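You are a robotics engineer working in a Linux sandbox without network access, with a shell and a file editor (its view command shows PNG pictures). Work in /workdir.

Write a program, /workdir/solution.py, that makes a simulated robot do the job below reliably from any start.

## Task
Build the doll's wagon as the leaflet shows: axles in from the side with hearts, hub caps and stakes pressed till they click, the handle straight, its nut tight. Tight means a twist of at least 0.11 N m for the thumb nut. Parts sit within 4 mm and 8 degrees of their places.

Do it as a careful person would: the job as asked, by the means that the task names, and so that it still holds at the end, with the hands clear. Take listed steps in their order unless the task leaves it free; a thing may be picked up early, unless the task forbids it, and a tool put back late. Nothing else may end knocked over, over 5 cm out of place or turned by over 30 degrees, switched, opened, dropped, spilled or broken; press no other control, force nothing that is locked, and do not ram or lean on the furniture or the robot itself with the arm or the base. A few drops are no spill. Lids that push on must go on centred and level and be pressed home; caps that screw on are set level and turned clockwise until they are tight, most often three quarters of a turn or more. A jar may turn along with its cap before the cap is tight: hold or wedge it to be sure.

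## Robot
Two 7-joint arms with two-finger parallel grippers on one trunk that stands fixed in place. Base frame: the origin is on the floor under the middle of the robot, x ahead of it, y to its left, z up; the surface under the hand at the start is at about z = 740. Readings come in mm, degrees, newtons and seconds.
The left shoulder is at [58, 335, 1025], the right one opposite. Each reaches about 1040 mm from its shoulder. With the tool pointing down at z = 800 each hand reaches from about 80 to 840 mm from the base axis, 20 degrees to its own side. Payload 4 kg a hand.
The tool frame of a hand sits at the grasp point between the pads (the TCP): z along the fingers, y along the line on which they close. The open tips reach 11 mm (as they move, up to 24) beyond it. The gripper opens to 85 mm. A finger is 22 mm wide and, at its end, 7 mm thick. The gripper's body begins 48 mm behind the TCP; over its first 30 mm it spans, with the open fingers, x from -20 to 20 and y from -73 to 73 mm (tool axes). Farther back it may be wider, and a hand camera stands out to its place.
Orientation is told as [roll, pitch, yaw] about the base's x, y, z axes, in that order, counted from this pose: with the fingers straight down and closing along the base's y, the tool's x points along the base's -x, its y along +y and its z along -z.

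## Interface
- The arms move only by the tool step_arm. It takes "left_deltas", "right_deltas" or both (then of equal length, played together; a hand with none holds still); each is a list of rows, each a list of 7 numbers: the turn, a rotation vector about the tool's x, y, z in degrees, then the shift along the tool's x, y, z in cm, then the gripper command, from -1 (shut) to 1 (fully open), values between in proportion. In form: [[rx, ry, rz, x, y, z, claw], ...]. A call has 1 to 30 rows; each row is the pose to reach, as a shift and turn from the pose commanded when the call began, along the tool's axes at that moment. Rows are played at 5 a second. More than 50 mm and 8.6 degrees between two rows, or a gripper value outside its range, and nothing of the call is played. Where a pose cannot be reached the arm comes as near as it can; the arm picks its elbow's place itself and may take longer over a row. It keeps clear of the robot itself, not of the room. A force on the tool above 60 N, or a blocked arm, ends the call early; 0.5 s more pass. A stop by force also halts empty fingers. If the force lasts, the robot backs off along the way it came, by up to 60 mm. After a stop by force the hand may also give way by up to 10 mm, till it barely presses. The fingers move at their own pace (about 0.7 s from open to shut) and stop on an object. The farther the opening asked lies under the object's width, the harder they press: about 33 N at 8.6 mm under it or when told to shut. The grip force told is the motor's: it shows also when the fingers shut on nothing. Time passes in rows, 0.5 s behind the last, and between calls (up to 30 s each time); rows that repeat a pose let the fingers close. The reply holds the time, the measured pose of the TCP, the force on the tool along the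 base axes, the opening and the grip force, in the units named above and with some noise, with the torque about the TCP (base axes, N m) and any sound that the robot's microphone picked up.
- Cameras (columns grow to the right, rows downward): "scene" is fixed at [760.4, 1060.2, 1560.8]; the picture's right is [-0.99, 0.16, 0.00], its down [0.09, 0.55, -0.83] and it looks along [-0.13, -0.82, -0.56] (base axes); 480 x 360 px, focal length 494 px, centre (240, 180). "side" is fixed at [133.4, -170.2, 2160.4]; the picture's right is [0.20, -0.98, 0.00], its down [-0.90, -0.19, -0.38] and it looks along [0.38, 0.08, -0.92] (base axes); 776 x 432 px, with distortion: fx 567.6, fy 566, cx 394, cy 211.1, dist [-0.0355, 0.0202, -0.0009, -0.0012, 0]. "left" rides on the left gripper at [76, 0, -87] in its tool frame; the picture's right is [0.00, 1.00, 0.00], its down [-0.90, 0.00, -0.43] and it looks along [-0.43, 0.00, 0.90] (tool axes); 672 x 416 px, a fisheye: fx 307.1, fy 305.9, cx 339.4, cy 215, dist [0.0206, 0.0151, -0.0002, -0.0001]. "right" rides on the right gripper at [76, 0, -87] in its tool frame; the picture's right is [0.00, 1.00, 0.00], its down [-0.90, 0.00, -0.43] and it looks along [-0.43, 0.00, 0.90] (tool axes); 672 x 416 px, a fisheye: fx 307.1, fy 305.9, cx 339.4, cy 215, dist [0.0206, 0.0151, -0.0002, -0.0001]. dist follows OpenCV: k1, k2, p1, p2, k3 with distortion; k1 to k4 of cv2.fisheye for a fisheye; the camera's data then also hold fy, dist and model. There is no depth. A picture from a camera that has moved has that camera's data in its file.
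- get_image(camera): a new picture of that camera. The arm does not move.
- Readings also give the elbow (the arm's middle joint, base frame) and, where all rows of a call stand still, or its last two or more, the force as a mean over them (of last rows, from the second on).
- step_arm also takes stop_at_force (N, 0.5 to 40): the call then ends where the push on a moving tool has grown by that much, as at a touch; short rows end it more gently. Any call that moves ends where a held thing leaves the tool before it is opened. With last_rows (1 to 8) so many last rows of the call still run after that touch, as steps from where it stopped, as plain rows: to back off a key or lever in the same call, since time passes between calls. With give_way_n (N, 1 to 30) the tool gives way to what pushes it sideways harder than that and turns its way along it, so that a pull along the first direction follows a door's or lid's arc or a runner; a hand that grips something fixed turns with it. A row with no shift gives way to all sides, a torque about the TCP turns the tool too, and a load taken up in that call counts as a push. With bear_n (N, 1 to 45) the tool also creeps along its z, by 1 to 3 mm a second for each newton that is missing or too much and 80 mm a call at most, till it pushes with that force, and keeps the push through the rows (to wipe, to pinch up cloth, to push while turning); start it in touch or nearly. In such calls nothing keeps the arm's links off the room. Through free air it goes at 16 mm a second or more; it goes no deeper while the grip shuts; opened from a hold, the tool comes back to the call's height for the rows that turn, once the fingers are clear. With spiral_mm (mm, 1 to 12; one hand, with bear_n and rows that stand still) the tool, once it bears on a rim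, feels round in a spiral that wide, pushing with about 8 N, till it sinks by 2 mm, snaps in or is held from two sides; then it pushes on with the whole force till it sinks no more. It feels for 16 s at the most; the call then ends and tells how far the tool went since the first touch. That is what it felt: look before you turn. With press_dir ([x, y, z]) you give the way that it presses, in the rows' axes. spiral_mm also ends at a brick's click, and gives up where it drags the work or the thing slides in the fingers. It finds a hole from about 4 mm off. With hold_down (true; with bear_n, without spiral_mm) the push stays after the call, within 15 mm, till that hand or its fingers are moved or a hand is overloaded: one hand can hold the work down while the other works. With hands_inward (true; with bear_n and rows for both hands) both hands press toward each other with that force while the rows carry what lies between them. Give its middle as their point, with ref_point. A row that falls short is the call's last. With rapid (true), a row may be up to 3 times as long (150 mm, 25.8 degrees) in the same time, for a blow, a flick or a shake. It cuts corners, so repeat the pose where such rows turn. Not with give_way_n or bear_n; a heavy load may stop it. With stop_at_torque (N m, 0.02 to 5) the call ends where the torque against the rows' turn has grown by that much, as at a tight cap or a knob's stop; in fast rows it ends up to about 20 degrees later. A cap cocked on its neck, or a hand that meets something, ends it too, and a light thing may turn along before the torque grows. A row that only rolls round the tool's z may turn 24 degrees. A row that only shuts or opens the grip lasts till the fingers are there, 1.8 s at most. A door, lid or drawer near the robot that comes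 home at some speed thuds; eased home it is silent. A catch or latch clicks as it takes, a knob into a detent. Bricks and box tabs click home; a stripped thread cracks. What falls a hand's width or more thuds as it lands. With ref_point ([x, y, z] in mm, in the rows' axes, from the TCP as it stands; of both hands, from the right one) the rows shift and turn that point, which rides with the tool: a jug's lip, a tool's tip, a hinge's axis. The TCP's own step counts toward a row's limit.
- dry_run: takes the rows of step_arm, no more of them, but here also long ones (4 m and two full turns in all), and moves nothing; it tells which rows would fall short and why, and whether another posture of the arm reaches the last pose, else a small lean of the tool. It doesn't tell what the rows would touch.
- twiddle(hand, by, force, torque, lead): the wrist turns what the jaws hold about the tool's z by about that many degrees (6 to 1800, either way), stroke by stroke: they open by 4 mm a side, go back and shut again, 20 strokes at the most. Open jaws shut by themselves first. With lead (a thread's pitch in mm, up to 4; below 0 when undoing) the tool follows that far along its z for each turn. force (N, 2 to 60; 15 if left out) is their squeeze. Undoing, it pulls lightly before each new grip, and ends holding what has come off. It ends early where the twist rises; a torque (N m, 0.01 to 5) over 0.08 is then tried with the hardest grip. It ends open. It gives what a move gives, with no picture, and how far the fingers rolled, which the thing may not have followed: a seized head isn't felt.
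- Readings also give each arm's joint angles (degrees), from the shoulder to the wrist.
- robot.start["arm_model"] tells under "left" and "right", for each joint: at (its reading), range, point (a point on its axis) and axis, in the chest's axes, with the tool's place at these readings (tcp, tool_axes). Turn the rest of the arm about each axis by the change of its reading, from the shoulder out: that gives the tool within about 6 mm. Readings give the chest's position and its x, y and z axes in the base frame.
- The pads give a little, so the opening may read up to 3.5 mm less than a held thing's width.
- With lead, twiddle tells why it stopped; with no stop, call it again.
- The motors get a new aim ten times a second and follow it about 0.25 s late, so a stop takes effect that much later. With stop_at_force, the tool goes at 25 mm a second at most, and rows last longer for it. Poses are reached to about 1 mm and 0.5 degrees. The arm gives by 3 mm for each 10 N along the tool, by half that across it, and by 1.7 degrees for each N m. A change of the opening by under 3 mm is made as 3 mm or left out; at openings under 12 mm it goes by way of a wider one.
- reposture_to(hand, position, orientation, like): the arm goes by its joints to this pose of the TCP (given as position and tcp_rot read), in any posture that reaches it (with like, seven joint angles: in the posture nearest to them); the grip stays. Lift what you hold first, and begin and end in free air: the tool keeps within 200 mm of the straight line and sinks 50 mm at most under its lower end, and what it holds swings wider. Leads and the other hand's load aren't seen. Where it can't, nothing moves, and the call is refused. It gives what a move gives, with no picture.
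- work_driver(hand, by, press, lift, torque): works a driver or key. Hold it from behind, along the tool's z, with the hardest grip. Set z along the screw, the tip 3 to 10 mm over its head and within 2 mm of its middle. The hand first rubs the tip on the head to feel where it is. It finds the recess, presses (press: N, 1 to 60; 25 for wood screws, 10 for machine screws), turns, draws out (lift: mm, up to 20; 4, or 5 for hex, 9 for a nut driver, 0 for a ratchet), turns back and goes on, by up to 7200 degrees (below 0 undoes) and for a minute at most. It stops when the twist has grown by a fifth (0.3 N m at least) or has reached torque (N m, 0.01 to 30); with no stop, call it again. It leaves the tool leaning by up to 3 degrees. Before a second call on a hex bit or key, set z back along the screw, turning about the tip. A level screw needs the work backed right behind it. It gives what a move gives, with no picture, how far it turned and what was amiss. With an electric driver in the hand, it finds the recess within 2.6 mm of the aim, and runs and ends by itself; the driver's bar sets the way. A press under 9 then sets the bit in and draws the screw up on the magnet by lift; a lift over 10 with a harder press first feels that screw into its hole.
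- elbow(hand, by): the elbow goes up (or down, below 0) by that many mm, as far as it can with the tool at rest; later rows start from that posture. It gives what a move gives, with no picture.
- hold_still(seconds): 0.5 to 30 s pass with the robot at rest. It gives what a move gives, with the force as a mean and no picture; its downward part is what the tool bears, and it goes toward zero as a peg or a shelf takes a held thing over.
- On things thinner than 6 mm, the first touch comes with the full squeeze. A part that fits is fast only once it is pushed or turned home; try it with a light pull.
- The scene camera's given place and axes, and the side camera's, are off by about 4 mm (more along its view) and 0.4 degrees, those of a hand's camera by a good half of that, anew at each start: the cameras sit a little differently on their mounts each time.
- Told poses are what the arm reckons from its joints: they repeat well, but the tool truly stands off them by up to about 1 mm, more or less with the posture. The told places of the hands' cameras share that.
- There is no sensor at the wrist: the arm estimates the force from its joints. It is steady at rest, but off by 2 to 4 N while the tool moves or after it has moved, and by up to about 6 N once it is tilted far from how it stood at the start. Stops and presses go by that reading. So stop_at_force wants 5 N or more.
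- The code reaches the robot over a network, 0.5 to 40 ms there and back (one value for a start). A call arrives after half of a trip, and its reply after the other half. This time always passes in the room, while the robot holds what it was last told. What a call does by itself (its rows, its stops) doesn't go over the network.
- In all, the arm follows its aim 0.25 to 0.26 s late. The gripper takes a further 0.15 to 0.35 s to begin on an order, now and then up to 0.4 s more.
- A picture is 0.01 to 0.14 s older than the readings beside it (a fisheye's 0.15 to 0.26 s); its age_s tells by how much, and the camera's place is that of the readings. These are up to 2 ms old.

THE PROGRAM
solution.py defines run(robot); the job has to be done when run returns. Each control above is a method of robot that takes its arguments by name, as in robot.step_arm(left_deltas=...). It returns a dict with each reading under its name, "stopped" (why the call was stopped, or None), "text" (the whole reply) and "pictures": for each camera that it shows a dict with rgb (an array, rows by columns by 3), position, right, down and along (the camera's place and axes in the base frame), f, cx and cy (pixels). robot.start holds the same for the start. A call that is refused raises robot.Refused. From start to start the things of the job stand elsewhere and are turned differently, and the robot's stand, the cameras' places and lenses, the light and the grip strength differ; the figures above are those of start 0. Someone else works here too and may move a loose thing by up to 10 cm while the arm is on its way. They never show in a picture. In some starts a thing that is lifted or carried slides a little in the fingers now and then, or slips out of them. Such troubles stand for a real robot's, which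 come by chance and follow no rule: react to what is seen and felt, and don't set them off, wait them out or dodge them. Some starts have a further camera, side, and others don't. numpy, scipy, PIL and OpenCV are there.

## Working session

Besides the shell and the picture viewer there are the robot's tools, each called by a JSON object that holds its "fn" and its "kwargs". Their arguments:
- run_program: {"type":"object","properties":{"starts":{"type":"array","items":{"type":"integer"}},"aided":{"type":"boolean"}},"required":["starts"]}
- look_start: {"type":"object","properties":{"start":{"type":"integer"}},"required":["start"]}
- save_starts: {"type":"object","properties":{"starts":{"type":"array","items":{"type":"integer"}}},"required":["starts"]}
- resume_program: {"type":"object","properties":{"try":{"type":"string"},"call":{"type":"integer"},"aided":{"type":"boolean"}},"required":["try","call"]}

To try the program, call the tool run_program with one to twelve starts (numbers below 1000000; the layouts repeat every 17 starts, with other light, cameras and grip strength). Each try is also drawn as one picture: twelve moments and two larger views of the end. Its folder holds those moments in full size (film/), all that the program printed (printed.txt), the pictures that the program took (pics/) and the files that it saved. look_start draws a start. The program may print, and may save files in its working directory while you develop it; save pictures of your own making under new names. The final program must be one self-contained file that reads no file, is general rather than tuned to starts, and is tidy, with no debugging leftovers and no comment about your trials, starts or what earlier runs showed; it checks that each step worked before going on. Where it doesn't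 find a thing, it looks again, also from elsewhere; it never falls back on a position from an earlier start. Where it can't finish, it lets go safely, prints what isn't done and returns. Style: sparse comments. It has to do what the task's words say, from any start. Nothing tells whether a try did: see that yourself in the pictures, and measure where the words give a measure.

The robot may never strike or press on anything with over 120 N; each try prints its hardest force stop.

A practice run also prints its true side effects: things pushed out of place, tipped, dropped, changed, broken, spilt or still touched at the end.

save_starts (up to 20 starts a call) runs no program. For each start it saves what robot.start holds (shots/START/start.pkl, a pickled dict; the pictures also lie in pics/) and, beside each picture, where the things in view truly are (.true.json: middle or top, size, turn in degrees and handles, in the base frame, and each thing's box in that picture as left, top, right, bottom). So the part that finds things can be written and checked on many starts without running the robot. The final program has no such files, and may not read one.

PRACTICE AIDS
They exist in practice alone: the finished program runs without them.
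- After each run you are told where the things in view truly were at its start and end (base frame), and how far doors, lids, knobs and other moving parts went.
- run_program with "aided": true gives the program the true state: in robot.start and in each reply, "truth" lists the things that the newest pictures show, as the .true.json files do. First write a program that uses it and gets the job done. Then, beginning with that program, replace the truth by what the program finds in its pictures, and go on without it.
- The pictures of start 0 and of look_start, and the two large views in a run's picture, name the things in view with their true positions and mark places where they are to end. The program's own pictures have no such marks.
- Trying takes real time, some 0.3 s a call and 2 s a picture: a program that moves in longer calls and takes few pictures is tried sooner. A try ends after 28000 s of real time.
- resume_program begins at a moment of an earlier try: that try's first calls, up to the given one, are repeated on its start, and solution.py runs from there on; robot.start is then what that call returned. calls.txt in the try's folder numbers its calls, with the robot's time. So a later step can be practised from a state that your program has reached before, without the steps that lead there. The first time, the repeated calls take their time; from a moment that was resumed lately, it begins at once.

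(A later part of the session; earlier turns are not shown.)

View /workdir/v/a.png

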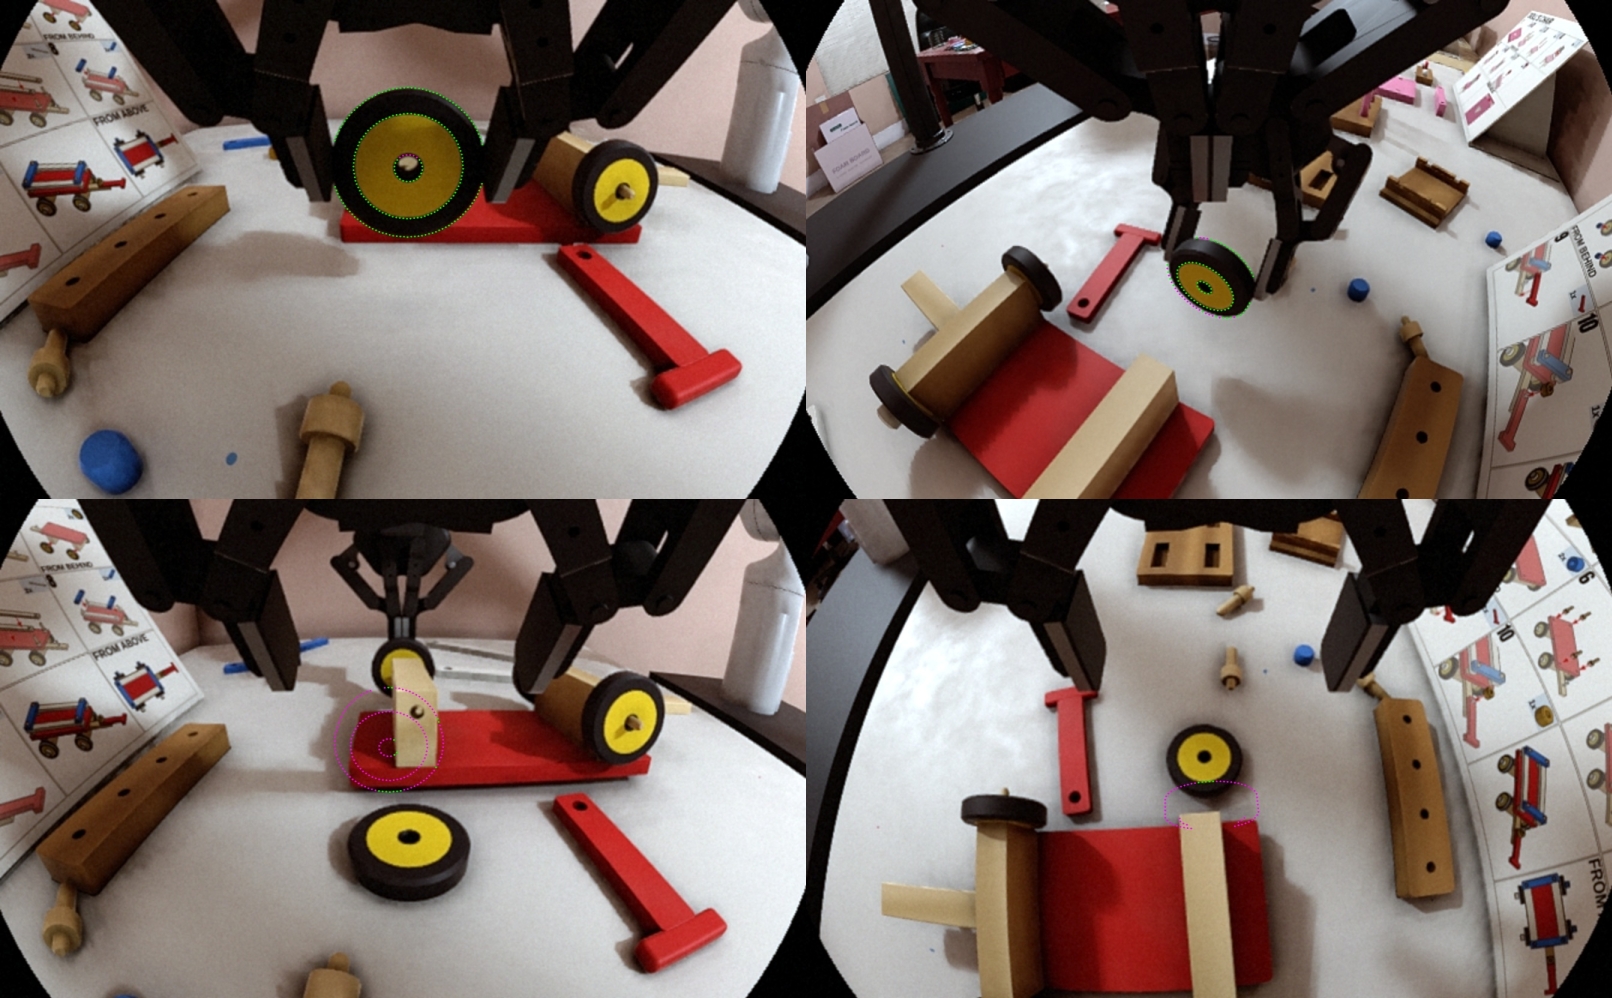

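```bash
cd /workdir; ls; wc -l src/*; cat build.sh; cat src/g_build.py
```

```text
__pycache__
build.sh
dev
lg
log.txt
mk
pics
runs
shots
solution.py
src
src_proto
start0
tb
tr
v
view.py
views.pkl
   159 src/a_geom.py
   352 src/b_vision.py
   129 src/c_arm.py
   256 src/d_rig.py
   241 src/e_find.py
   382 src/f_handle.py
   607 src/g_build.py
    14 src/z_run.py
  2140 total
#!/bin/bash
cd /workdir
if [ -n "$1" ]; then cat src/[a-y]_*.py dev/wrap.py "$@" > solution.py; else cat src/[a-z]_*.py > solution.py; fi
python3 -m py_compile solution.py && wc -l solution.py


# ---------------------------------------------------------------- building

HEART_SIDE, FAR_SIDE = -HALF_WIDTH, HALF_WIDTH
SEATED, HOME = -6.5, -9.0
RAILS = [("long rail", shift(0, y, 12)) for y in (-42, 42)] + [
    ("short rail", shift(x, 0, 22) @ turn(Z * 90)) for x in (-87, 87)]
TIGHT = 0.17
TAPS = [np.zeros(3)] + [r * spin(Z, a)[0] for r, first in ((1, 0), (2, 30)) for a in range(first, 360, 60)]

TONGUE_END = (158, 0, -35)
TONGUE = Grip(TONGUE_END, *leaning(Z, -X, 60), 24, 12, 20)
OUTLINE = np.vstack([s.corners for s in SHAPES["body"]]
                    + [put(shift(x, 0, AXLE_DEPTH + 2) @ turn(X * 90), SHAPES["wheel"][0].corners) for x in AXLES])
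CROSSBAR = Grip((94, 0, 4.5), *leaning(-Z, -X, 40), 48, 9, 16)
ON_DECK = frame((-50, 0, tip_of(0)), -Z, -X)
UPRIGHT = shift(7, 0, -DECK) @ OVER     # the body after it is turned over, in its frame before that


def bore(x, y, way=1):
    """The pose of something on the line of an axle that points to the far side, or with way -1 back."""
    return frame((x, y, AXLE_DEPTH), way * Y, -Z)


def bolster(x):
    return Grip((x, 28, -56), *leaning(Z, Y, -30), 22, 18, 20)


def spear(wheel, side, roll, depth):
    """An axle that far through a standing wheel; it points a little down, or the wheel would tip and jam on it."""
    way = side * unit(wheel.pose()[:3, 2] * [1, 1, 0])
    tip = wheel.middle() - 7 * way + 0.7 * Z + depth * (way - 0.087 * Z)
    return frame(tip, way - 0.14 * Z, Z) @ turn(Z * roll)


def tipped(degrees, gap=0.0, spun=True):
    """The wagon, held by its tongue and tipped up from where it lay upside down; `gap` over the table."""
    P = shift(-110 * spun) @ about(TONGUE_END, turn(Z * 180 * spun) @ turn(Y * degrees))
    return shift(0, 0, -gap - put(P, OUTLINE)[:, 2].max()) @ P


def buffer(x, y, camera):
    """The tool with its shut fingers across the line of an axle."""
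    return frame((x, y, AXLE_DEPTH), Z, camera * Y) @ shift(0, 0, 8 - tip_of(0))


# For each stage of the upturned body: its best place, the room it needs, and poses the left and right hand must take.
FOOT = [box((-112, 112), (-67, 67), (-60, 0)), box((100, 182), (-22, 22), (-60, 0))]
STAGES = {
    "axles": ((490, -150, 0),
              FOOT + [box((-95, 95), (-165, -55), (-75, -13)), box((-85, 85), (-245, -55), (-110, -28))],
              [buffer(x, -92, 1) for x in AXLES], [bolster(x).T for x in AXLES]),
    "wheels": ((490, -150, 180), FOOT + [box((-105, 105), (-125, 140), (-75, -11))],
               [buffer(x, 62, -1) for x in AXLES], [buffer(x, -92, -1) for x in AXLES]),
    "upright": ((480, -160, 90), [box((-130, 130), (-95, 95), (-120, 0)), box((130, 262), (-55, 55), (-70, 0))],
                [TONGUE.T, TONGUE.T @ HOVER, tipped(68, 40) @ TONGUE.T, tipped(90, 30) @ TONGUE.T,
                 UPRIGHT @ shift(*STUD) @ CROSSBAR.T, frame((94, 42, -125), Z, X)],
                [frame((149, 0, -70), Z, -X), frame((-80, 42, -125), Z, -X)]),
}


class Builder(Handler):
    """The steps of the leaflet."""

    def __init__(self, robot):
        super().__init__(robot)
        self.places, self.fast, self.overview, self.inspected = {}, set(), None, False

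    def choose_places(self):
        """Picks for each stage a place within easy reach from which few parts have to be moved."""
        staying = self.loose("stake", "cap", "nut", *FLATS)
        for name, ((x, y, yaw), room, *poses) in STAGES.items():
            stored = [] if name == "upright" else self.of("wheel", "axle")
            fixed = [p for t in self.of("rack", "cradle", "block") + stored + self.fixed for p in t.pieces()]
            options = []
            for dx, dy, turned in itertools.product(range(-60, 61, 20), range(-140, 101, 20), range(-20, 21, 10)):
                P = level(x + dx, y + dy, yaw + turned) @ OVER
                zone = [(s, P) for s in room]
                if separation(fixed, zone, 0) >= 0:
                    inside = [t for t in staying if separation(t.pieces(), zone, 0) < 0]
                    options.append((np.hypot(dx, dy) / 80 + abs(turned) / 30 + 0.5 * len(inside), P, inside))
            best = np.inf,
            for cost, P, inside in sorted(options, key=lambda option: option[0]):
                if cost < best[0]:
                    cost += sum(self.cost(h, P @ T, 40, fixed) for h, some in zip(self.hands, poses) for T in some)
                    best = min(best, (cost, P, inside), key=lambda option: option[0])
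            if best[0] == np.inf:
                raise Trouble("there is no room to work")
            self.places[name], self.zones[name] = best[1], [(s, best[1]) for s in room]
            staying = [t for t in staying if t not in best[2]]

    def stage(self, name):
        """Clears the place of a stage and brings the body there."""
        body = self.body
        if self.upright():
            self.zones = {name: [(s, body.pose() @ inv(UPRIGHT)) for s in STAGES["upright"][1]]}
            return self.clear(self.zones[name])
        self.zones = {key: self.zones[key] for key in itertools.dropwhile(name.__ne__, self.zones)}
        self.clear(self.zones[name])
        away = inv(self.places[name]) @ body.pose()
        if norm(away[:3, 3]) > 12 or norm(turn_of(away)) > 6 or body.propped:
            self.bring([self.places[name]])

    def see_body(self, hand):
        """Measures where the body stands, from well above."""
        body, before = self.body, self.body.middle()
        across = heading(body.pose()[:3, 1])
        stances = [(across + a + side, tilt) for tilt in (-5, 10, -20, 25) for a in (0, -20, 20, -45, 45) for side in (0, 180)]
        self.overview = self.look_at(hand, before + Z * 20, 250, stances, 0.22)
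        if self.overview is None:
            raise Trouble("the wagon cannot be looked at")
        if not self.check(body, [self.overview], least=0.62) or norm(body.middle() - before) > 3:
            body.lost = not self.recognise(body, [self.overview], before, 50)
        if body.lost or norm(body.middle() - before) > 25:
            raise Trouble("the wagon is not where it was")

    def both_views(self, hand, thing, T):
        """Brings a held thing to a pose; pictures of it by its own hand and, from aslant, by the other."""
        self.travel(hand, T @ inv(thing.T), steady=thing.kind == "axle")
        hand.busy = True
        ahead = heading(np.cross(hand.T[:3, 1], Z))
        turns = (90, 120, 60, 140, 40, 160, 20) if thing.kind in ("axle", "stake") else (45, 30, 65, 90, 0, 120, 150)
        stances = [(ahead + s * a, tilt) for tilt in (-22, -8, -34, 10) for a in turns for s in (1, -1)]
        other = self.other(hand)
        side = self.look(other) if other.busy else self.look_at(other, T[:3, 3] - 15 * Z, 235, stances, 0.15)
        return [self.look(hand)] + [side] * bool(side)

    def in_hand(self, thing, views, target):
        """Measures how a held thing, which may have slid in the fingers, stands to its target."""
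        before = thing.T
        starts = [turn(Y * a) @ T for T in guesses(thing) + [shift(0, 0, 8) @ before] for a in (0, -7, 7)]
        snug = self.match(thing, views, SNUG, 8)[1]
        self.match_best(thing, starts, views, SLID, 12)
        gain = self.match(thing, views, SLID, 4)[1] - snug
        if gain < 9 + (0 if len(self.load(thing)) > 1 else 1.5 * norm((thing.T - before)[:3, 3])):
            thing.T = before
        if self.match(thing, views, SNUG, 8, target)[0] < 0.45:
            thing.T = before
            raise Trouble(f"the {thing.kind} sits askew in the fingers")

    def still_there(self, views):
        self.body.lost = self.doubt(self.body, views)
        if self.body.lost:
            raise Trouble("the wagon is not where it was")

    def present(self, hand, thing, place):
        """Brings a held thing to a place in the body's frame and measures both again there."""
        views = self.both_views(hand, thing, self.body.pose() @ place)
        self.still_there(views)
        self.in_hand(thing, views, self.body)

    def insert(self, hand, thing, goal, way, start, slack, spread=2.0):
        """Slides a held thing `start` mm along `way` to its goal; where it butts, it tries round about."""
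        self.make_way(hand)
        across = frame((0, 0, 0), way, np.roll(way, 1) + 0.1)
        for tap in TAPS:
            T = shift(*put(across, tap * spread)) @ goal @ inv(thing.T)
            self.settle(hand, shift(*-way * start) @ T)
            self.line(hand, T, 1.5, stop_at_force=5)
            if (T - hand.T)[:3, 3] @ way < slack:
                return
            self.line(hand, shift(*-way * (start + 4)) @ T, 8)
        raise Trouble(f"the {thing.kind} does not go in")

    def release(self, hand, thing, place, back=HOVER):
        thing.on, thing.T = self.body, place
        self.let_go(hand, back)
        self.confirm(thing, [self.look(hand)])

    def sits(self, thing, views):
        place = thing.T
        seen = self.check(thing, views, (3, 3, 3, 4, 4, 4), 8, 0.45) and norm(put(thing.T - place, thing.centre)) < 5
        thing.T = place
        return seen

    def confirm(self, thing, views):
        """Makes sure that a fitted part is at its place: if it is not seen there, that it lies nowhere else.
        A wheel may be anywhere along its axle."""
        place, expected = thing.T, thing.pose()
        if self.sits(thing, views) or self.sits(thing, self.watch(thing.middle(), distance=220)):
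            return
        thing.move_to(None)
        try:
            self.locate(thing)
            off = put(inv(expected), thing.middle()) - thing.centre
            astray = norm(off * (1, 1, 0.15 if thing.kind == "wheel" else 1)) > 5
        except Trouble:
            astray = False
        if astray:
            self.fast.discard(thing)
            raise Trouble(f"the {thing.kind} is not at its place")
        thing.on, thing.T, thing.lost = self.body, place, False

    def confirm_rails(self):
        """Where a long rail has come off, the short ones over it have to come off too."""
        try:
            for rail in [t for t in self.of("long rail", "short rail") if t.on is self.body]:
                self.confirm(rail, [self.overview])
        finally:
            for rail in self.of("short rail") if self.loose("long rail") else ():
                rail.propped |= rail.on is self.body
                rail.move_to(None)

    def part(self, kind, place):
        """The part that is fitted at a place of the body, or None."""
        return next((t for t in self.of(kind) if t.on is self.body and norm((t.T - place)[:3, 3]) < 15), None)

    def press(self, ways, most):
        """Pushes on with these hands, each its way, till something clicks."""
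        clicks = self.clicks
        for _ in range(0, most, 2):
            stopped = self.lines({hand: shift(*2 * way) @ hand.aim for hand, way in ways.items()}, 2)
            if stopped or self.clicks > clicks or any(hand.force @ way < -50 for hand, way in ways.items()):
                break
        return self.clicks > clicks

    def wheel_on_axle(self):
        """An axle in the left hand, the wheel on it and where that stood; it is speared unless it is on already."""
        left = self.left
        for axle, wheel in itertools.product(self.loose("axle"), self.loose("wheel")):
            x, y, z = put(inv(axle.pose()), wheel.middle())
            if np.hypot(x, y) < 12 and -SHAFT < z < 0 and abs(wheel.T[:3, 2] @ axle.T[:3, 2]) > 0.85:
                wheel.on, wheel.T = axle, shift(0, 0, z)
        for wheel in (t for t in self.of("wheel") if t.on in self.of("axle")):
            stood = wheel.pose()
            if wheel.on.on is None:
                self.fetch("axle", [self.body.pose() @ shift(0, 0, -60) @ bore(0, -70)], among=[wheel.on])
            return wheel.on, wheel, stood
        around = self.obstacles(left, self.of("axle"))
        spears = []
        for roll, wheel, side in itertools.product((0, 15, -15), self.loose("wheel"), (1, -1)):
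            path = [(solid, spear(wheel, side, roll, -12)) for solid in SHAPES["axle"]]
            if abs(wheel.pose()[2, 2]) < 0.15 and separation(path, around, 4) >= 4:
                spears.append((spear(wheel, side, roll, 25), wheel, side, roll))
        hemmed = [wheel for wheel in self.loose("wheel") if self.ease(wheel, wheel.pose()) > 1.5]
        goals = [goal for goal, wheel, *_ in spears if wheel in hemmed]
        if self.daring or not self.choose(self.loose("axle"), goals):
            goals = [goal for goal, *_ in spears]
        _, axle, goal = self.fetch("axle", goals)
        wheel, *how = next(rest for T, *rest in spears if T is goal)
        views = self.both_views(left, axle, shift(0, 0, 35) @ spear(wheel, *how, -25))
        wheel.lost = not any(self.check(wheel, views, (give, give, 0.1, 2, 2, 5), 2 * give) for give in (5, 12))
        if wheel.lost:
            raise Trouble("the wheel is not where it was")
        self.in_hand(axle, views, wheel)
        self.make_way(left)
        self.settle(left, spear(wheel, *how, -8) @ inv(axle.T))
        self.line(left, spear(wheel, *how, 25) @ inv(axle.T), 2.5, stop_at_force=5)
        stood, wheel.on, wheel.T = wheel.T, axle, shift(0, 0, -18)
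        self.line(left, left.aim @ axle.T @ turn(Z * -how[1]) @ TIP_UP @ turn(Z * how[1]) @ inv(axle.T), 5)
        self.lift(left, 70)
        return axle, wheel, stood

    def fit_axle(self, x):
        left, right, body = *self.hands, self.body
        self.stage("axles")
        self.see_body(right)
        axle, wheel, stood = self.wheel_on_axle()
        held = inv(axle.T)[2, 3] + 10
        self.travel(left, body.pose() @ shift(0, 0, -70) @ bore(40, -110) @ inv(axle.T) @ turn(Y * 5), steady=True)
        for by in (33, -36):
            self.settle(left, left.aim @ turn(Y * by))
        views = self.both_views(left, axle, body.pose() @ shift(0, 0, -30) @ bore(x, HEART_SIDE - 50))
        along = [shift(0, 0, z) for z in range(int(held), 0, 4)]
        if self.match_best(wheel, along, views, (2, 2, 5, 8, 8, 0), 10)[0] < 0.4:
            wheel.on, wheel.T, wheel.lost = None, stood, True
            raise Trouble("the wheel is not on the axle")
        self.still_there(views)
        self.in_hand(axle, views, body)

        right.busy = True
        self.reach(right, body, bolster(x), STILL)
        right.opening, way, depth = 50, body.pose()[:3, 1], -inv(axle.T)[2, 3] - 38
        self.insert(left, axle, body.pose() @ bore(x, HEART_SIDE + depth), way, depth + 4, depth - 30)
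< truncated lines 308-345 >
...ap on the far end of an axle, which the right hand backs."""
        left, right = self.hands
        self.stage("wheels")
        self.see_body(right)
        for wheel in filter(None, (self.part("wheel", bore(end, FAR_SIDE + 7)) for end in AXLES)):
            self.confirm(wheel, [self.overview])
        places = [bore(x, y, -1) @ turn(Z * a) for a in (0, 180)]
        goals = [self.body.pose() @ shift(0, 4) @ place for place in places]
        _, thing, goal = self.fetch(kind, goals, right.pieces(self.behind(right, x, 0), 0))
        place = places[goal is goals[1]]
        self.present(left, thing, shift(0, start + 20, -22) @ place)
        self.push_home(right, x)
        self.insert(left, thing, self.body.pose() @ place, -self.body.pose()[:3, 1], start, slack)
        return thing

    def fit_wheel(self, x):
        wheel = self.slip_on("wheel", x, FAR_SIDE + 8, 31, 4)
        self.release(self.left, wheel, bore(x, FAR_SIDE + 8, -1) @ shift(-1.5))
        self.lift(self.right, 60)

    def fit_cap(self, x):
        left, right, body = *self.hands, self.body
        cap = self.part("cap", bore(x, FAR_SIDE + 15))
        if cap:
            self.see_body(right)
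            self.push_home(right, x)
        else:
            cap = self.slip_on("cap", x, FAR_SIDE + 14, 17, 5.5)
            self.release(left, cap, bore(x, FAR_SIDE + 16, -1))
        self.grip(left, 0)
        outside, way = body.pose() @ buffer(x, FAR_SIDE + 51, -1), body.pose()[:3, 1]
        self.travel(left, shift(0, 0, 50) @ outside)
        self.settle(left, outside)
        self.line(left, shift(*-way * 8) @ outside, 3, stop_at_force=6)
        starts = {left: shift(*way * 7) @ left.aim, right: shift(*-way * 7) @ right.aim}
        self.lines({left: shift(*-way * 6) @ left.aim, right: shift(*way * 6) @ right.aim}, 2)
        clicked = self.press({left: -way, right: way}, 20)
        self.lines(starts, 3)
        self.lines({hand: shift(0, 0, 60) @ hand.aim for hand in starts}, 20)
        for hand in starts:
            hand.busy, hand.free = False, hand.aim
        if not clicked:
            self.see_body(left)
            self.confirm(cap, [self.overview])
            raise Trouble("the hub cap did not click")
        self.fast.add(cap)

    def turn_over(self):
        """Stands the wagon on its rear end by the tongue, turns it about and lets it down on its wheels."""
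        left, body = self.left, self.body
        self.stage("upright")
        self.take(left, body, TONGUE, lift=False)
        start, tool = body.pose(), inv(body.T)
        if self.play({left: [start @ tipped(68 * s, 1.5, False) @ tool for s in eased(18)]}):
            raise Trouble("the wagon could not be raised")
        self.lift(left, 40)
        self.travel(left, start @ tipped(68, 40) @ tool, steady=True)
        self.settle(left, start @ tipped(90, 30) @ tool)
        self.line(left, start @ tipped(90, 8) @ tool, 10, stop_at_force=10)
        self.line(left, start @ tipped(90, -1) @ tool, 2, stop_at_force=6)
        self.play({left: [start @ shift(258 * np.sin(np.radians(25 * s))) @ tipped(90 + 25 * s) @ tool
                          for s in eased(8)]}, stop_at_force=15)
        T = inv(start) @ left.aim
        hinge = put(T @ body.T, TONGUE_END)
        self.play({left: [start @ shift(0, 0, put(tipped(115 + 65 * s), TONGUE_END)[2] - hinge[2])
                          @ about(hinge, turn(Y * 10 * s)) @ T for s in eased(24)]})
        body.on, body.T = None, start @ UPRIGHT
        self.let_go(left)
        self.locate(body)
        if not self.upright():
            raise Trouble("the wagon did not come down on its wheels")

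    def fetch_for(self, kind, places, helper=None):
        """Takes a part for one of these places on the wagon, leaving room for a helping hand at a pose."""
        self.stage("upright")
        self.see_body(self.right)
        self.confirm_rails()
        goals = [self.body.pose() @ place for place in places]
        crowd = [] if helper is None else self.right.pieces(self.body.pose() @ helper, 0)
        hand, thing, goal = self.fetch(kind, goals, crowd)
        return hand, thing, next(place for place, T in zip(places, goals) if T is goal)

    def seat_stake(self, corner):
        hand, stake, place = self.fetch_for("stake", twins("stake", frame((*corner, HOME), -Z, X)))
        self.present(hand, stake, shift(0, 0, 40) @ place)
        self.insert(hand, stake, self.body.pose() @ place, -Z, 13, 5, 1.8)
        self.release(hand, stake, shift(0, 0, SEATED - HOME) @ place)

    def press_stakes(self, y):
        """Presses the front and the rear stake of a side home, each hand keeping the wagon down for the other."""
        self.stage("upright")
        self.see_body(self.right)
        pair = sorted((self.part("stake", shift(x, y, HOME)) for x in (-87, 87)), key=lambda t: -t.middle()[1])
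        for stake in pair:
            self.confirm(stake, [self.overview])
        tops, overs = [put(t.pose(), (0, 0, -48)) for t in pair], {}
        for hand, top in zip(self.hands, tops):
            self.grip(hand, 0)
            outward, around = unit(top - np.mean(tops, 0)), self.obstacles(hand, pair)
            poses = [frame(top + Z * (tip_of(0) + 5), -Z, spin(Z, a) @ outward) for a in (0, -30, 30, -60, 60, -90, 90)]
            overs[hand] = min(poses, key=lambda T: round(self.cost(hand, T, 0, around), 1))
            self.travel(hand, shift(0, 0, 30) @ overs[hand])
            hand.busy = True
        self.lines(overs, 15)
        due = self.clicks + len(set(pair) - self.fast)
        self.lines({hand: shift(0, 0, -12) @ T for hand, T in overs.items()}, 2)
        for hand, stake in zip(self.hands, pair):
            if self.clicks < due and stake not in self.fast and self.press({hand: -Z}, 22):
                self.fast.add(stake)
            self.line(hand, shift(0, 0, -12) @ overs[hand], 4)
        if self.clicks >= due:
            self.fast.update(pair)
        self.lines({hand: shift(0, 0, 3) @ T for hand, T in overs.items()}, 3)
        self.lines({hand: shift(0, 0, 50) @ T for hand, T in overs.items()}, 20)
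        for hand, stake in zip(self.hands, pair):
            hand.busy, hand.free = False, hand.aim
            stake.T = shift(0, 0, HOME - stake.T[2, 3]) @ stake.T
        if not self.fast.issuperset(pair):
            raise Trouble("a stake did not click")

    def fit_rail(self, kind, place):
        hand, rail, place = self.fetch_for(kind, twins(kind, place))
        self.present(hand, rail, shift(0, 0, 60 - place[2, 3]) @ place)
        self.insert(hand, rail, shift(0, 0, -0.5) @ self.body.pose() @ place, -Z, 43.5 - place[2, 3], 7)
        self.release(hand, rail, place)

    def fit_handle(self):
        left, right, body = *self.hands, self.body
        _, handle, place = self.fetch_for("handle", [shift(*STUD)], ON_DECK)
        self.present(left, handle, shift(0, 0, 45) @ place)
        self.grip(right, 0)
        deck = body.pose() @ ON_DECK
        self.travel(right, shift(0, 0, 55) @ deck)
        right.busy = True
        self.settle(right, shift(0, 0, 4) @ deck)
        self.line(right, shift(0, 0, -7) @ deck, 2)
        T = body.pose() @ place @ inv(handle.T)
        self.settle(left, shift(0, 0, 26) @ T)
        self.line(left, shift(0, 0, 14) @ T, 1.5, stop_at_force=5)
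        if (left.T - T)[2, 3] > 16.5:
            self.play({left: [left.aim] * 3}, bear_n=8, spiral_mm=4, press_dir=(-Z @ T[:3, :3]).tolist())
            left.aim = left.T
        self.line(left, shift(0, 0, (T - left.aim)[2, 3] - 0.5) @ left.aim, 2.5, stop_at_force=6)
        if (left.T - T)[2, 3] > 5:
            raise Trouble("the handle does not go on its stud")
        handle.on, handle.T = body, place
        self.let_go(left)
        self.lift(right, 60)

    def see_handle(self, hand):
        """Measures how the handle hangs on its stud."""
        handle = self.part("handle", shift(*STUD))
        self.see_body(hand)
        before = handle.T
        for droop, swing in itertools.product((8, 0), (0, -12, 12)):
            handle.T = shift(*STUD) @ shift(0, 0, droop / 4) @ turn(Z * swing) @ turn(Y * droop)
            if self.check(handle, [self.overview], (1, 1, 2, 2, 6, 10), 12, 0.6) and norm(handle.T[:2, 3] - STUD[:2]) < 4:
                return
        handle.T = before
        self.confirm(handle, [self.overview])

    def hold_handle(self):
        """The left hand takes the handle by its crossbar and holds it level and straight, allowing for the nut's
        twist, which turns the body a shade."""
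        left, handle = self.left, self.part("handle", shift(*STUD))
        self.reach(left, handle, CROSSBAR, (2, 2, 3, 2, 10, 10))
        left.busy, left.opening, handle.T = True, CROSSBAR.opening, shift(*STUD)
        self.line(left, handle.pose() @ turn(-Z) @ CROSSBAR.T, 3)

    def fit_nut(self):
        left, right, body = *self.hands, self.body
        nut = self.part("nut", shift(*STUD) @ shift(0, 0, 12))
        self.see_handle(left)
        if nut:
            self.hold_handle()
        else:
            _, nut, place = self.fetch_for("nut", [shift(*STUD) @ shift(0, 0, 16)])
            self.hold_handle()
            self.present(right, nut, shift(0, 0, 40) @ place)
            T = body.pose() @ place @ inv(nut.T)
            self.settle(right, shift(0, 0, 10) @ T)
            self.line(right, T, 1.5, stop_at_force=6)
            self.play({right: [shift(*2.5 * np.sin(np.pi * s) * spin(Z, 1080 * s)[0]) @ right.aim
                               for s in np.linspace(0, 1, 28)]})
            nut.on, nut.T = body, place
        self.screw(nut)
        self.let_go(right)
        self.let_go(left)

    def screw(self, nut):
        """Turns the nut in strokes short enough to keep the fingers off the front rail, till it is tight."""
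        right = self.right
        self.grip(right, 36)
        for stroke in range(60):
            T = self.body.pose() @ frame(put(nut.T, (0, 0, 7 + tip_of(24))), -Z, -X) @ turn(Z * -35)
            if norm((T - right.T)[:3, 3]) > 20:
                self.travel(right, T @ HOVER)
            self.line(right, T, 25)
            if stroke == 3 and not self.sits(nut, [self.look(self.left), self.look(right)]):
                self.let_go(right)
                self.let_go(self.left)
                self.confirm(nut, [self.look(self.left)])
                raise Trouble("the nut was not seen on its stud")
            reply = self.call("twiddle", hand="right", by=70, lead=1.25, torque=TIGHT)
            right.aim, right.claw, right.opening = right.T, 36 / 42.5 - 1, 38
            if "torque asked for" in (reply["stopped"] or ""):
                nut.T = shift(0, 0, STUD[2] + 9 - nut.T[2, 3]) @ nut.T
                self.fast.add(nut)
                return
            nut.T = shift(0, 0, -0.24 * (nut.T[2, 3] > STUD[2] + 9)) @ nut.T
        raise Trouble("the nut does not get tight")

    def inspect(self):
        """Tightening the nut drags the body along its axles, so the wheels are nudged up against it again."""
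        right = self.right
        self.see_body(right)
        for x in () if self.daring else AXLES:
            beside = self.body.pose() @ frame((x, FAR_SIDE + 39, AXLE_DEPTH + 14 + tip_of(0)), -Z, Y)
            if self.cost(right, beside, 0, self.obstacles(right)) < np.inf:
                self.grip(right, 0)
                self.travel(right, beside @ HOVER)
                self.settle(right, beside)
                self.line(right, beside @ shift(-18), 2, stop_at_force=8)
                self.line(right, beside, 4)
                self.lift(right, 70)
                self.see_body(right)
        self.confirm_rails()
        self.inspected = True

    def steps(self):
        """The steps that are still to do, in the leaflet's order, as (name, method, arguments)."""
        ends, sides = dict(zip(AXLES, ("front", "rear"))), {42: "left", -42: "right"}
        for x, end in ends.items():
            if not self.part("axle", bore(x, HEART_SIDE - 14 + SHAFT)):
                yield f"{end} axle", self.fit_axle, x
        for x, end in ends.items():
            if not self.part("wheel", bore(x, FAR_SIDE + 7)):
                yield f"second {end} wheel", self.fit_wheel, x
        for x, end in ends.items():
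            if self.part("cap", bore(x, FAR_SIDE + 15)) not in self.fast:
                yield f"{end} hub cap", self.fit_cap, x
        if not self.upright():
            yield "turning the wagon over", self.turn_over
        for x, y in CORNERS:
            if not self.part("stake", shift(x, y, HOME)):
                yield f"{'front' if x > 0 else 'rear'} {sides[y]} stake", self.seat_stake, (x, y)
        for y, side in sides.items():
            if any(self.part("stake", shift(x, y, HOME)) not in self.fast for x in (-87, 87)):
                yield f"pressing the {side} stakes", self.press_stakes, y
        for name, (kind, place) in zip(("right", "left", "rear", "front"), RAILS):
            if not self.part(kind, place):
                yield f"{name} rail", self.fit_rail, kind, place
        if not self.part("handle", shift(*STUD)):
            yield "handle", self.fit_handle
        if self.part("nut", shift(*STUD) @ shift(0, 0, 12)) not in self.fast:
            yield "thumb nut", self.fit_nut
        if not self.inspected:
            yield "last check", self.inspect

    def tidy_up(self):
        """Frees the hands after a step that went wrong and finds what has got lost. An axle with its wheel on
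        is hard to pick up, so it waits in the hand."""
        kept = [t for t in self.of("axle") if t.on is self.left and len(self.load(t)) > 1 and self.daring < 2]
        self.free_hands(kept)
        for axle in kept:
            self.travel(self.left, self.places["axles"] @ shift(0, 0, -150) @ bore(40, -250) @ turn(Y * 3) @ inv(axle.T), steady=True)
            self.left.busy = True
        if not self.body.lost:
            self.attempt(self.see_body, self.right)
        for thing in sorted((t for t in self.things if t.lost), key=lambda t: t is not self.body):
            self.locate(thing)

    def build(self):
        failures = {}
        for name, step, *arguments in iter(lambda: next(self.steps(), None), None):
            self.daring = 0.6 * failures.get(name, 0)
            trouble = self.attempt(step, *arguments)
            for hand in self.hands:
                hand.busy &= bool(trouble)
            while trouble:
                print(f"{name}: {trouble}")
                failures[name] = failures.get(name, 0) + 1
                if failures[name] > 9:
                    return
                self.daring = 0.6 * failures[name]
                trouble = self.attempt(self.tidy_up)

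    @staticmethod
    def attempt(action, *arguments):
        """Does something; returns the trouble it ran into, if any."""
        try:
            action(*arguments)
        except Exception as trouble:
            return trouble
        return None
```

```bash
cd /workdir; sed -n 300,350p src/g_build.py; cat src/z_run.py
```

```text
    def push_home(self, hand, x, out=0.0):
        """Pushes an axle that stands out by so much home with the shut fingers, which stay behind its head."""
        self.grip(hand, 0)
        self.travel(hand, shift(0, 0, 50) @ self.behind(hand, x, out + 20))
        hand.busy = True
        self.settle(hand, self.behind(hand, x, out + 20))
        for gap, pace, force in ((6, 5, 9), (0.5, 2, 6)):
            self.line(hand, self.behind(hand, x, gap), pace, stop_at_force=force)
        if norm((hand.T - self.behind(hand, x, 0))[:3, 3]) > 6:
            raise Trouble("the axle does not slide home")

    def slip_on(self, kind, x, y, start, slack):
        """Puts a wheel or a cap on the far end of an axle, which the right hand backs."""
        left, right = self.hands
        self.stage("wheels")
        self.see_body(right)
        for wheel in filter(None, (self.part("wheel", bore(end, FAR_SIDE + 7)) for end in AXLES)):
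            self.confirm(wheel, [self.overview])
        places = [bore(x, y, -1) @ turn(Z * a) for a in (0, 180)]
        goals = [self.body.pose() @ shift(0, 4) @ place for place in places]
        _, thing, goal = self.fetch(kind, goals, right.pieces(self.behind(right, x, 0), 0))
        place = places[goal is goals[1]]
        self.present(left, thing, shift(0, start + 20, -22) @ place)
        self.push_home(right, x)
        self.insert(left, thing, self.body.pose() @ place, -self.body.pose()[:3, 1], start, slack)
        return thing

    def fit_wheel(self, x):
        wheel = self.slip_on("wheel", x, FAR_SIDE + 8, 31, 4)
        self.release(self.left, wheel, bore(x, FAR_SIDE + 8, -1) @ shift(-1.5))
        self.lift(self.right, 60)

    def fit_cap(self, x):
        left, right, body = *self.hands, self.body
        cap = self.part("cap", bore(x, FAR_SIDE + 15))
        if cap:
            self.see_body(right)
            self.push_home(right, x)
        else:
            cap = self.slip_on("cap", x, FAR_SIDE + 14, 17, 5.5)
            self.release(left, cap, bore(x, FAR_SIDE + 16, -1))
        self.grip(left, 0)
        outside, way = body.pose() @ buffer(x, FAR_SIDE + 51, -1), body.pose()[:3, 1]
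        self.travel(left, shift(0, 0, 50) @ outside)
        self.settle(left, outside)
        self.line(left, shift(*-way * 8) @ outside, 3, stop_at_force=6)
        starts = {left: shift(*way * 7) @ left.aim, right: shift(*-way * 7) @ right.aim}
        self.lines({left: shift(*-way * 6) @ left.aim, right: shift(*way * 6) @ right.aim}, 2)
        clicked = self.press({left: -way, right: way}, 20)
        self.lines(starts, 3)


def run(robot):
    job = Builder(robot)
    trouble = job.attempt(job.survey) and job.attempt(job.survey) or job.attempt(job.choose_places)
    if trouble:
        print(f"Nothing is done: {trouble}.")
    else:
        job.build()
        job.attempt(job.free_hands)
        undone = [name for name, *_ in job.steps()]
        print(f"Not done: {', '.join(undone)}." if undone else "The wagon is built.")
    for hand in job.hands:
        job.attempt(job.park, hand)
```

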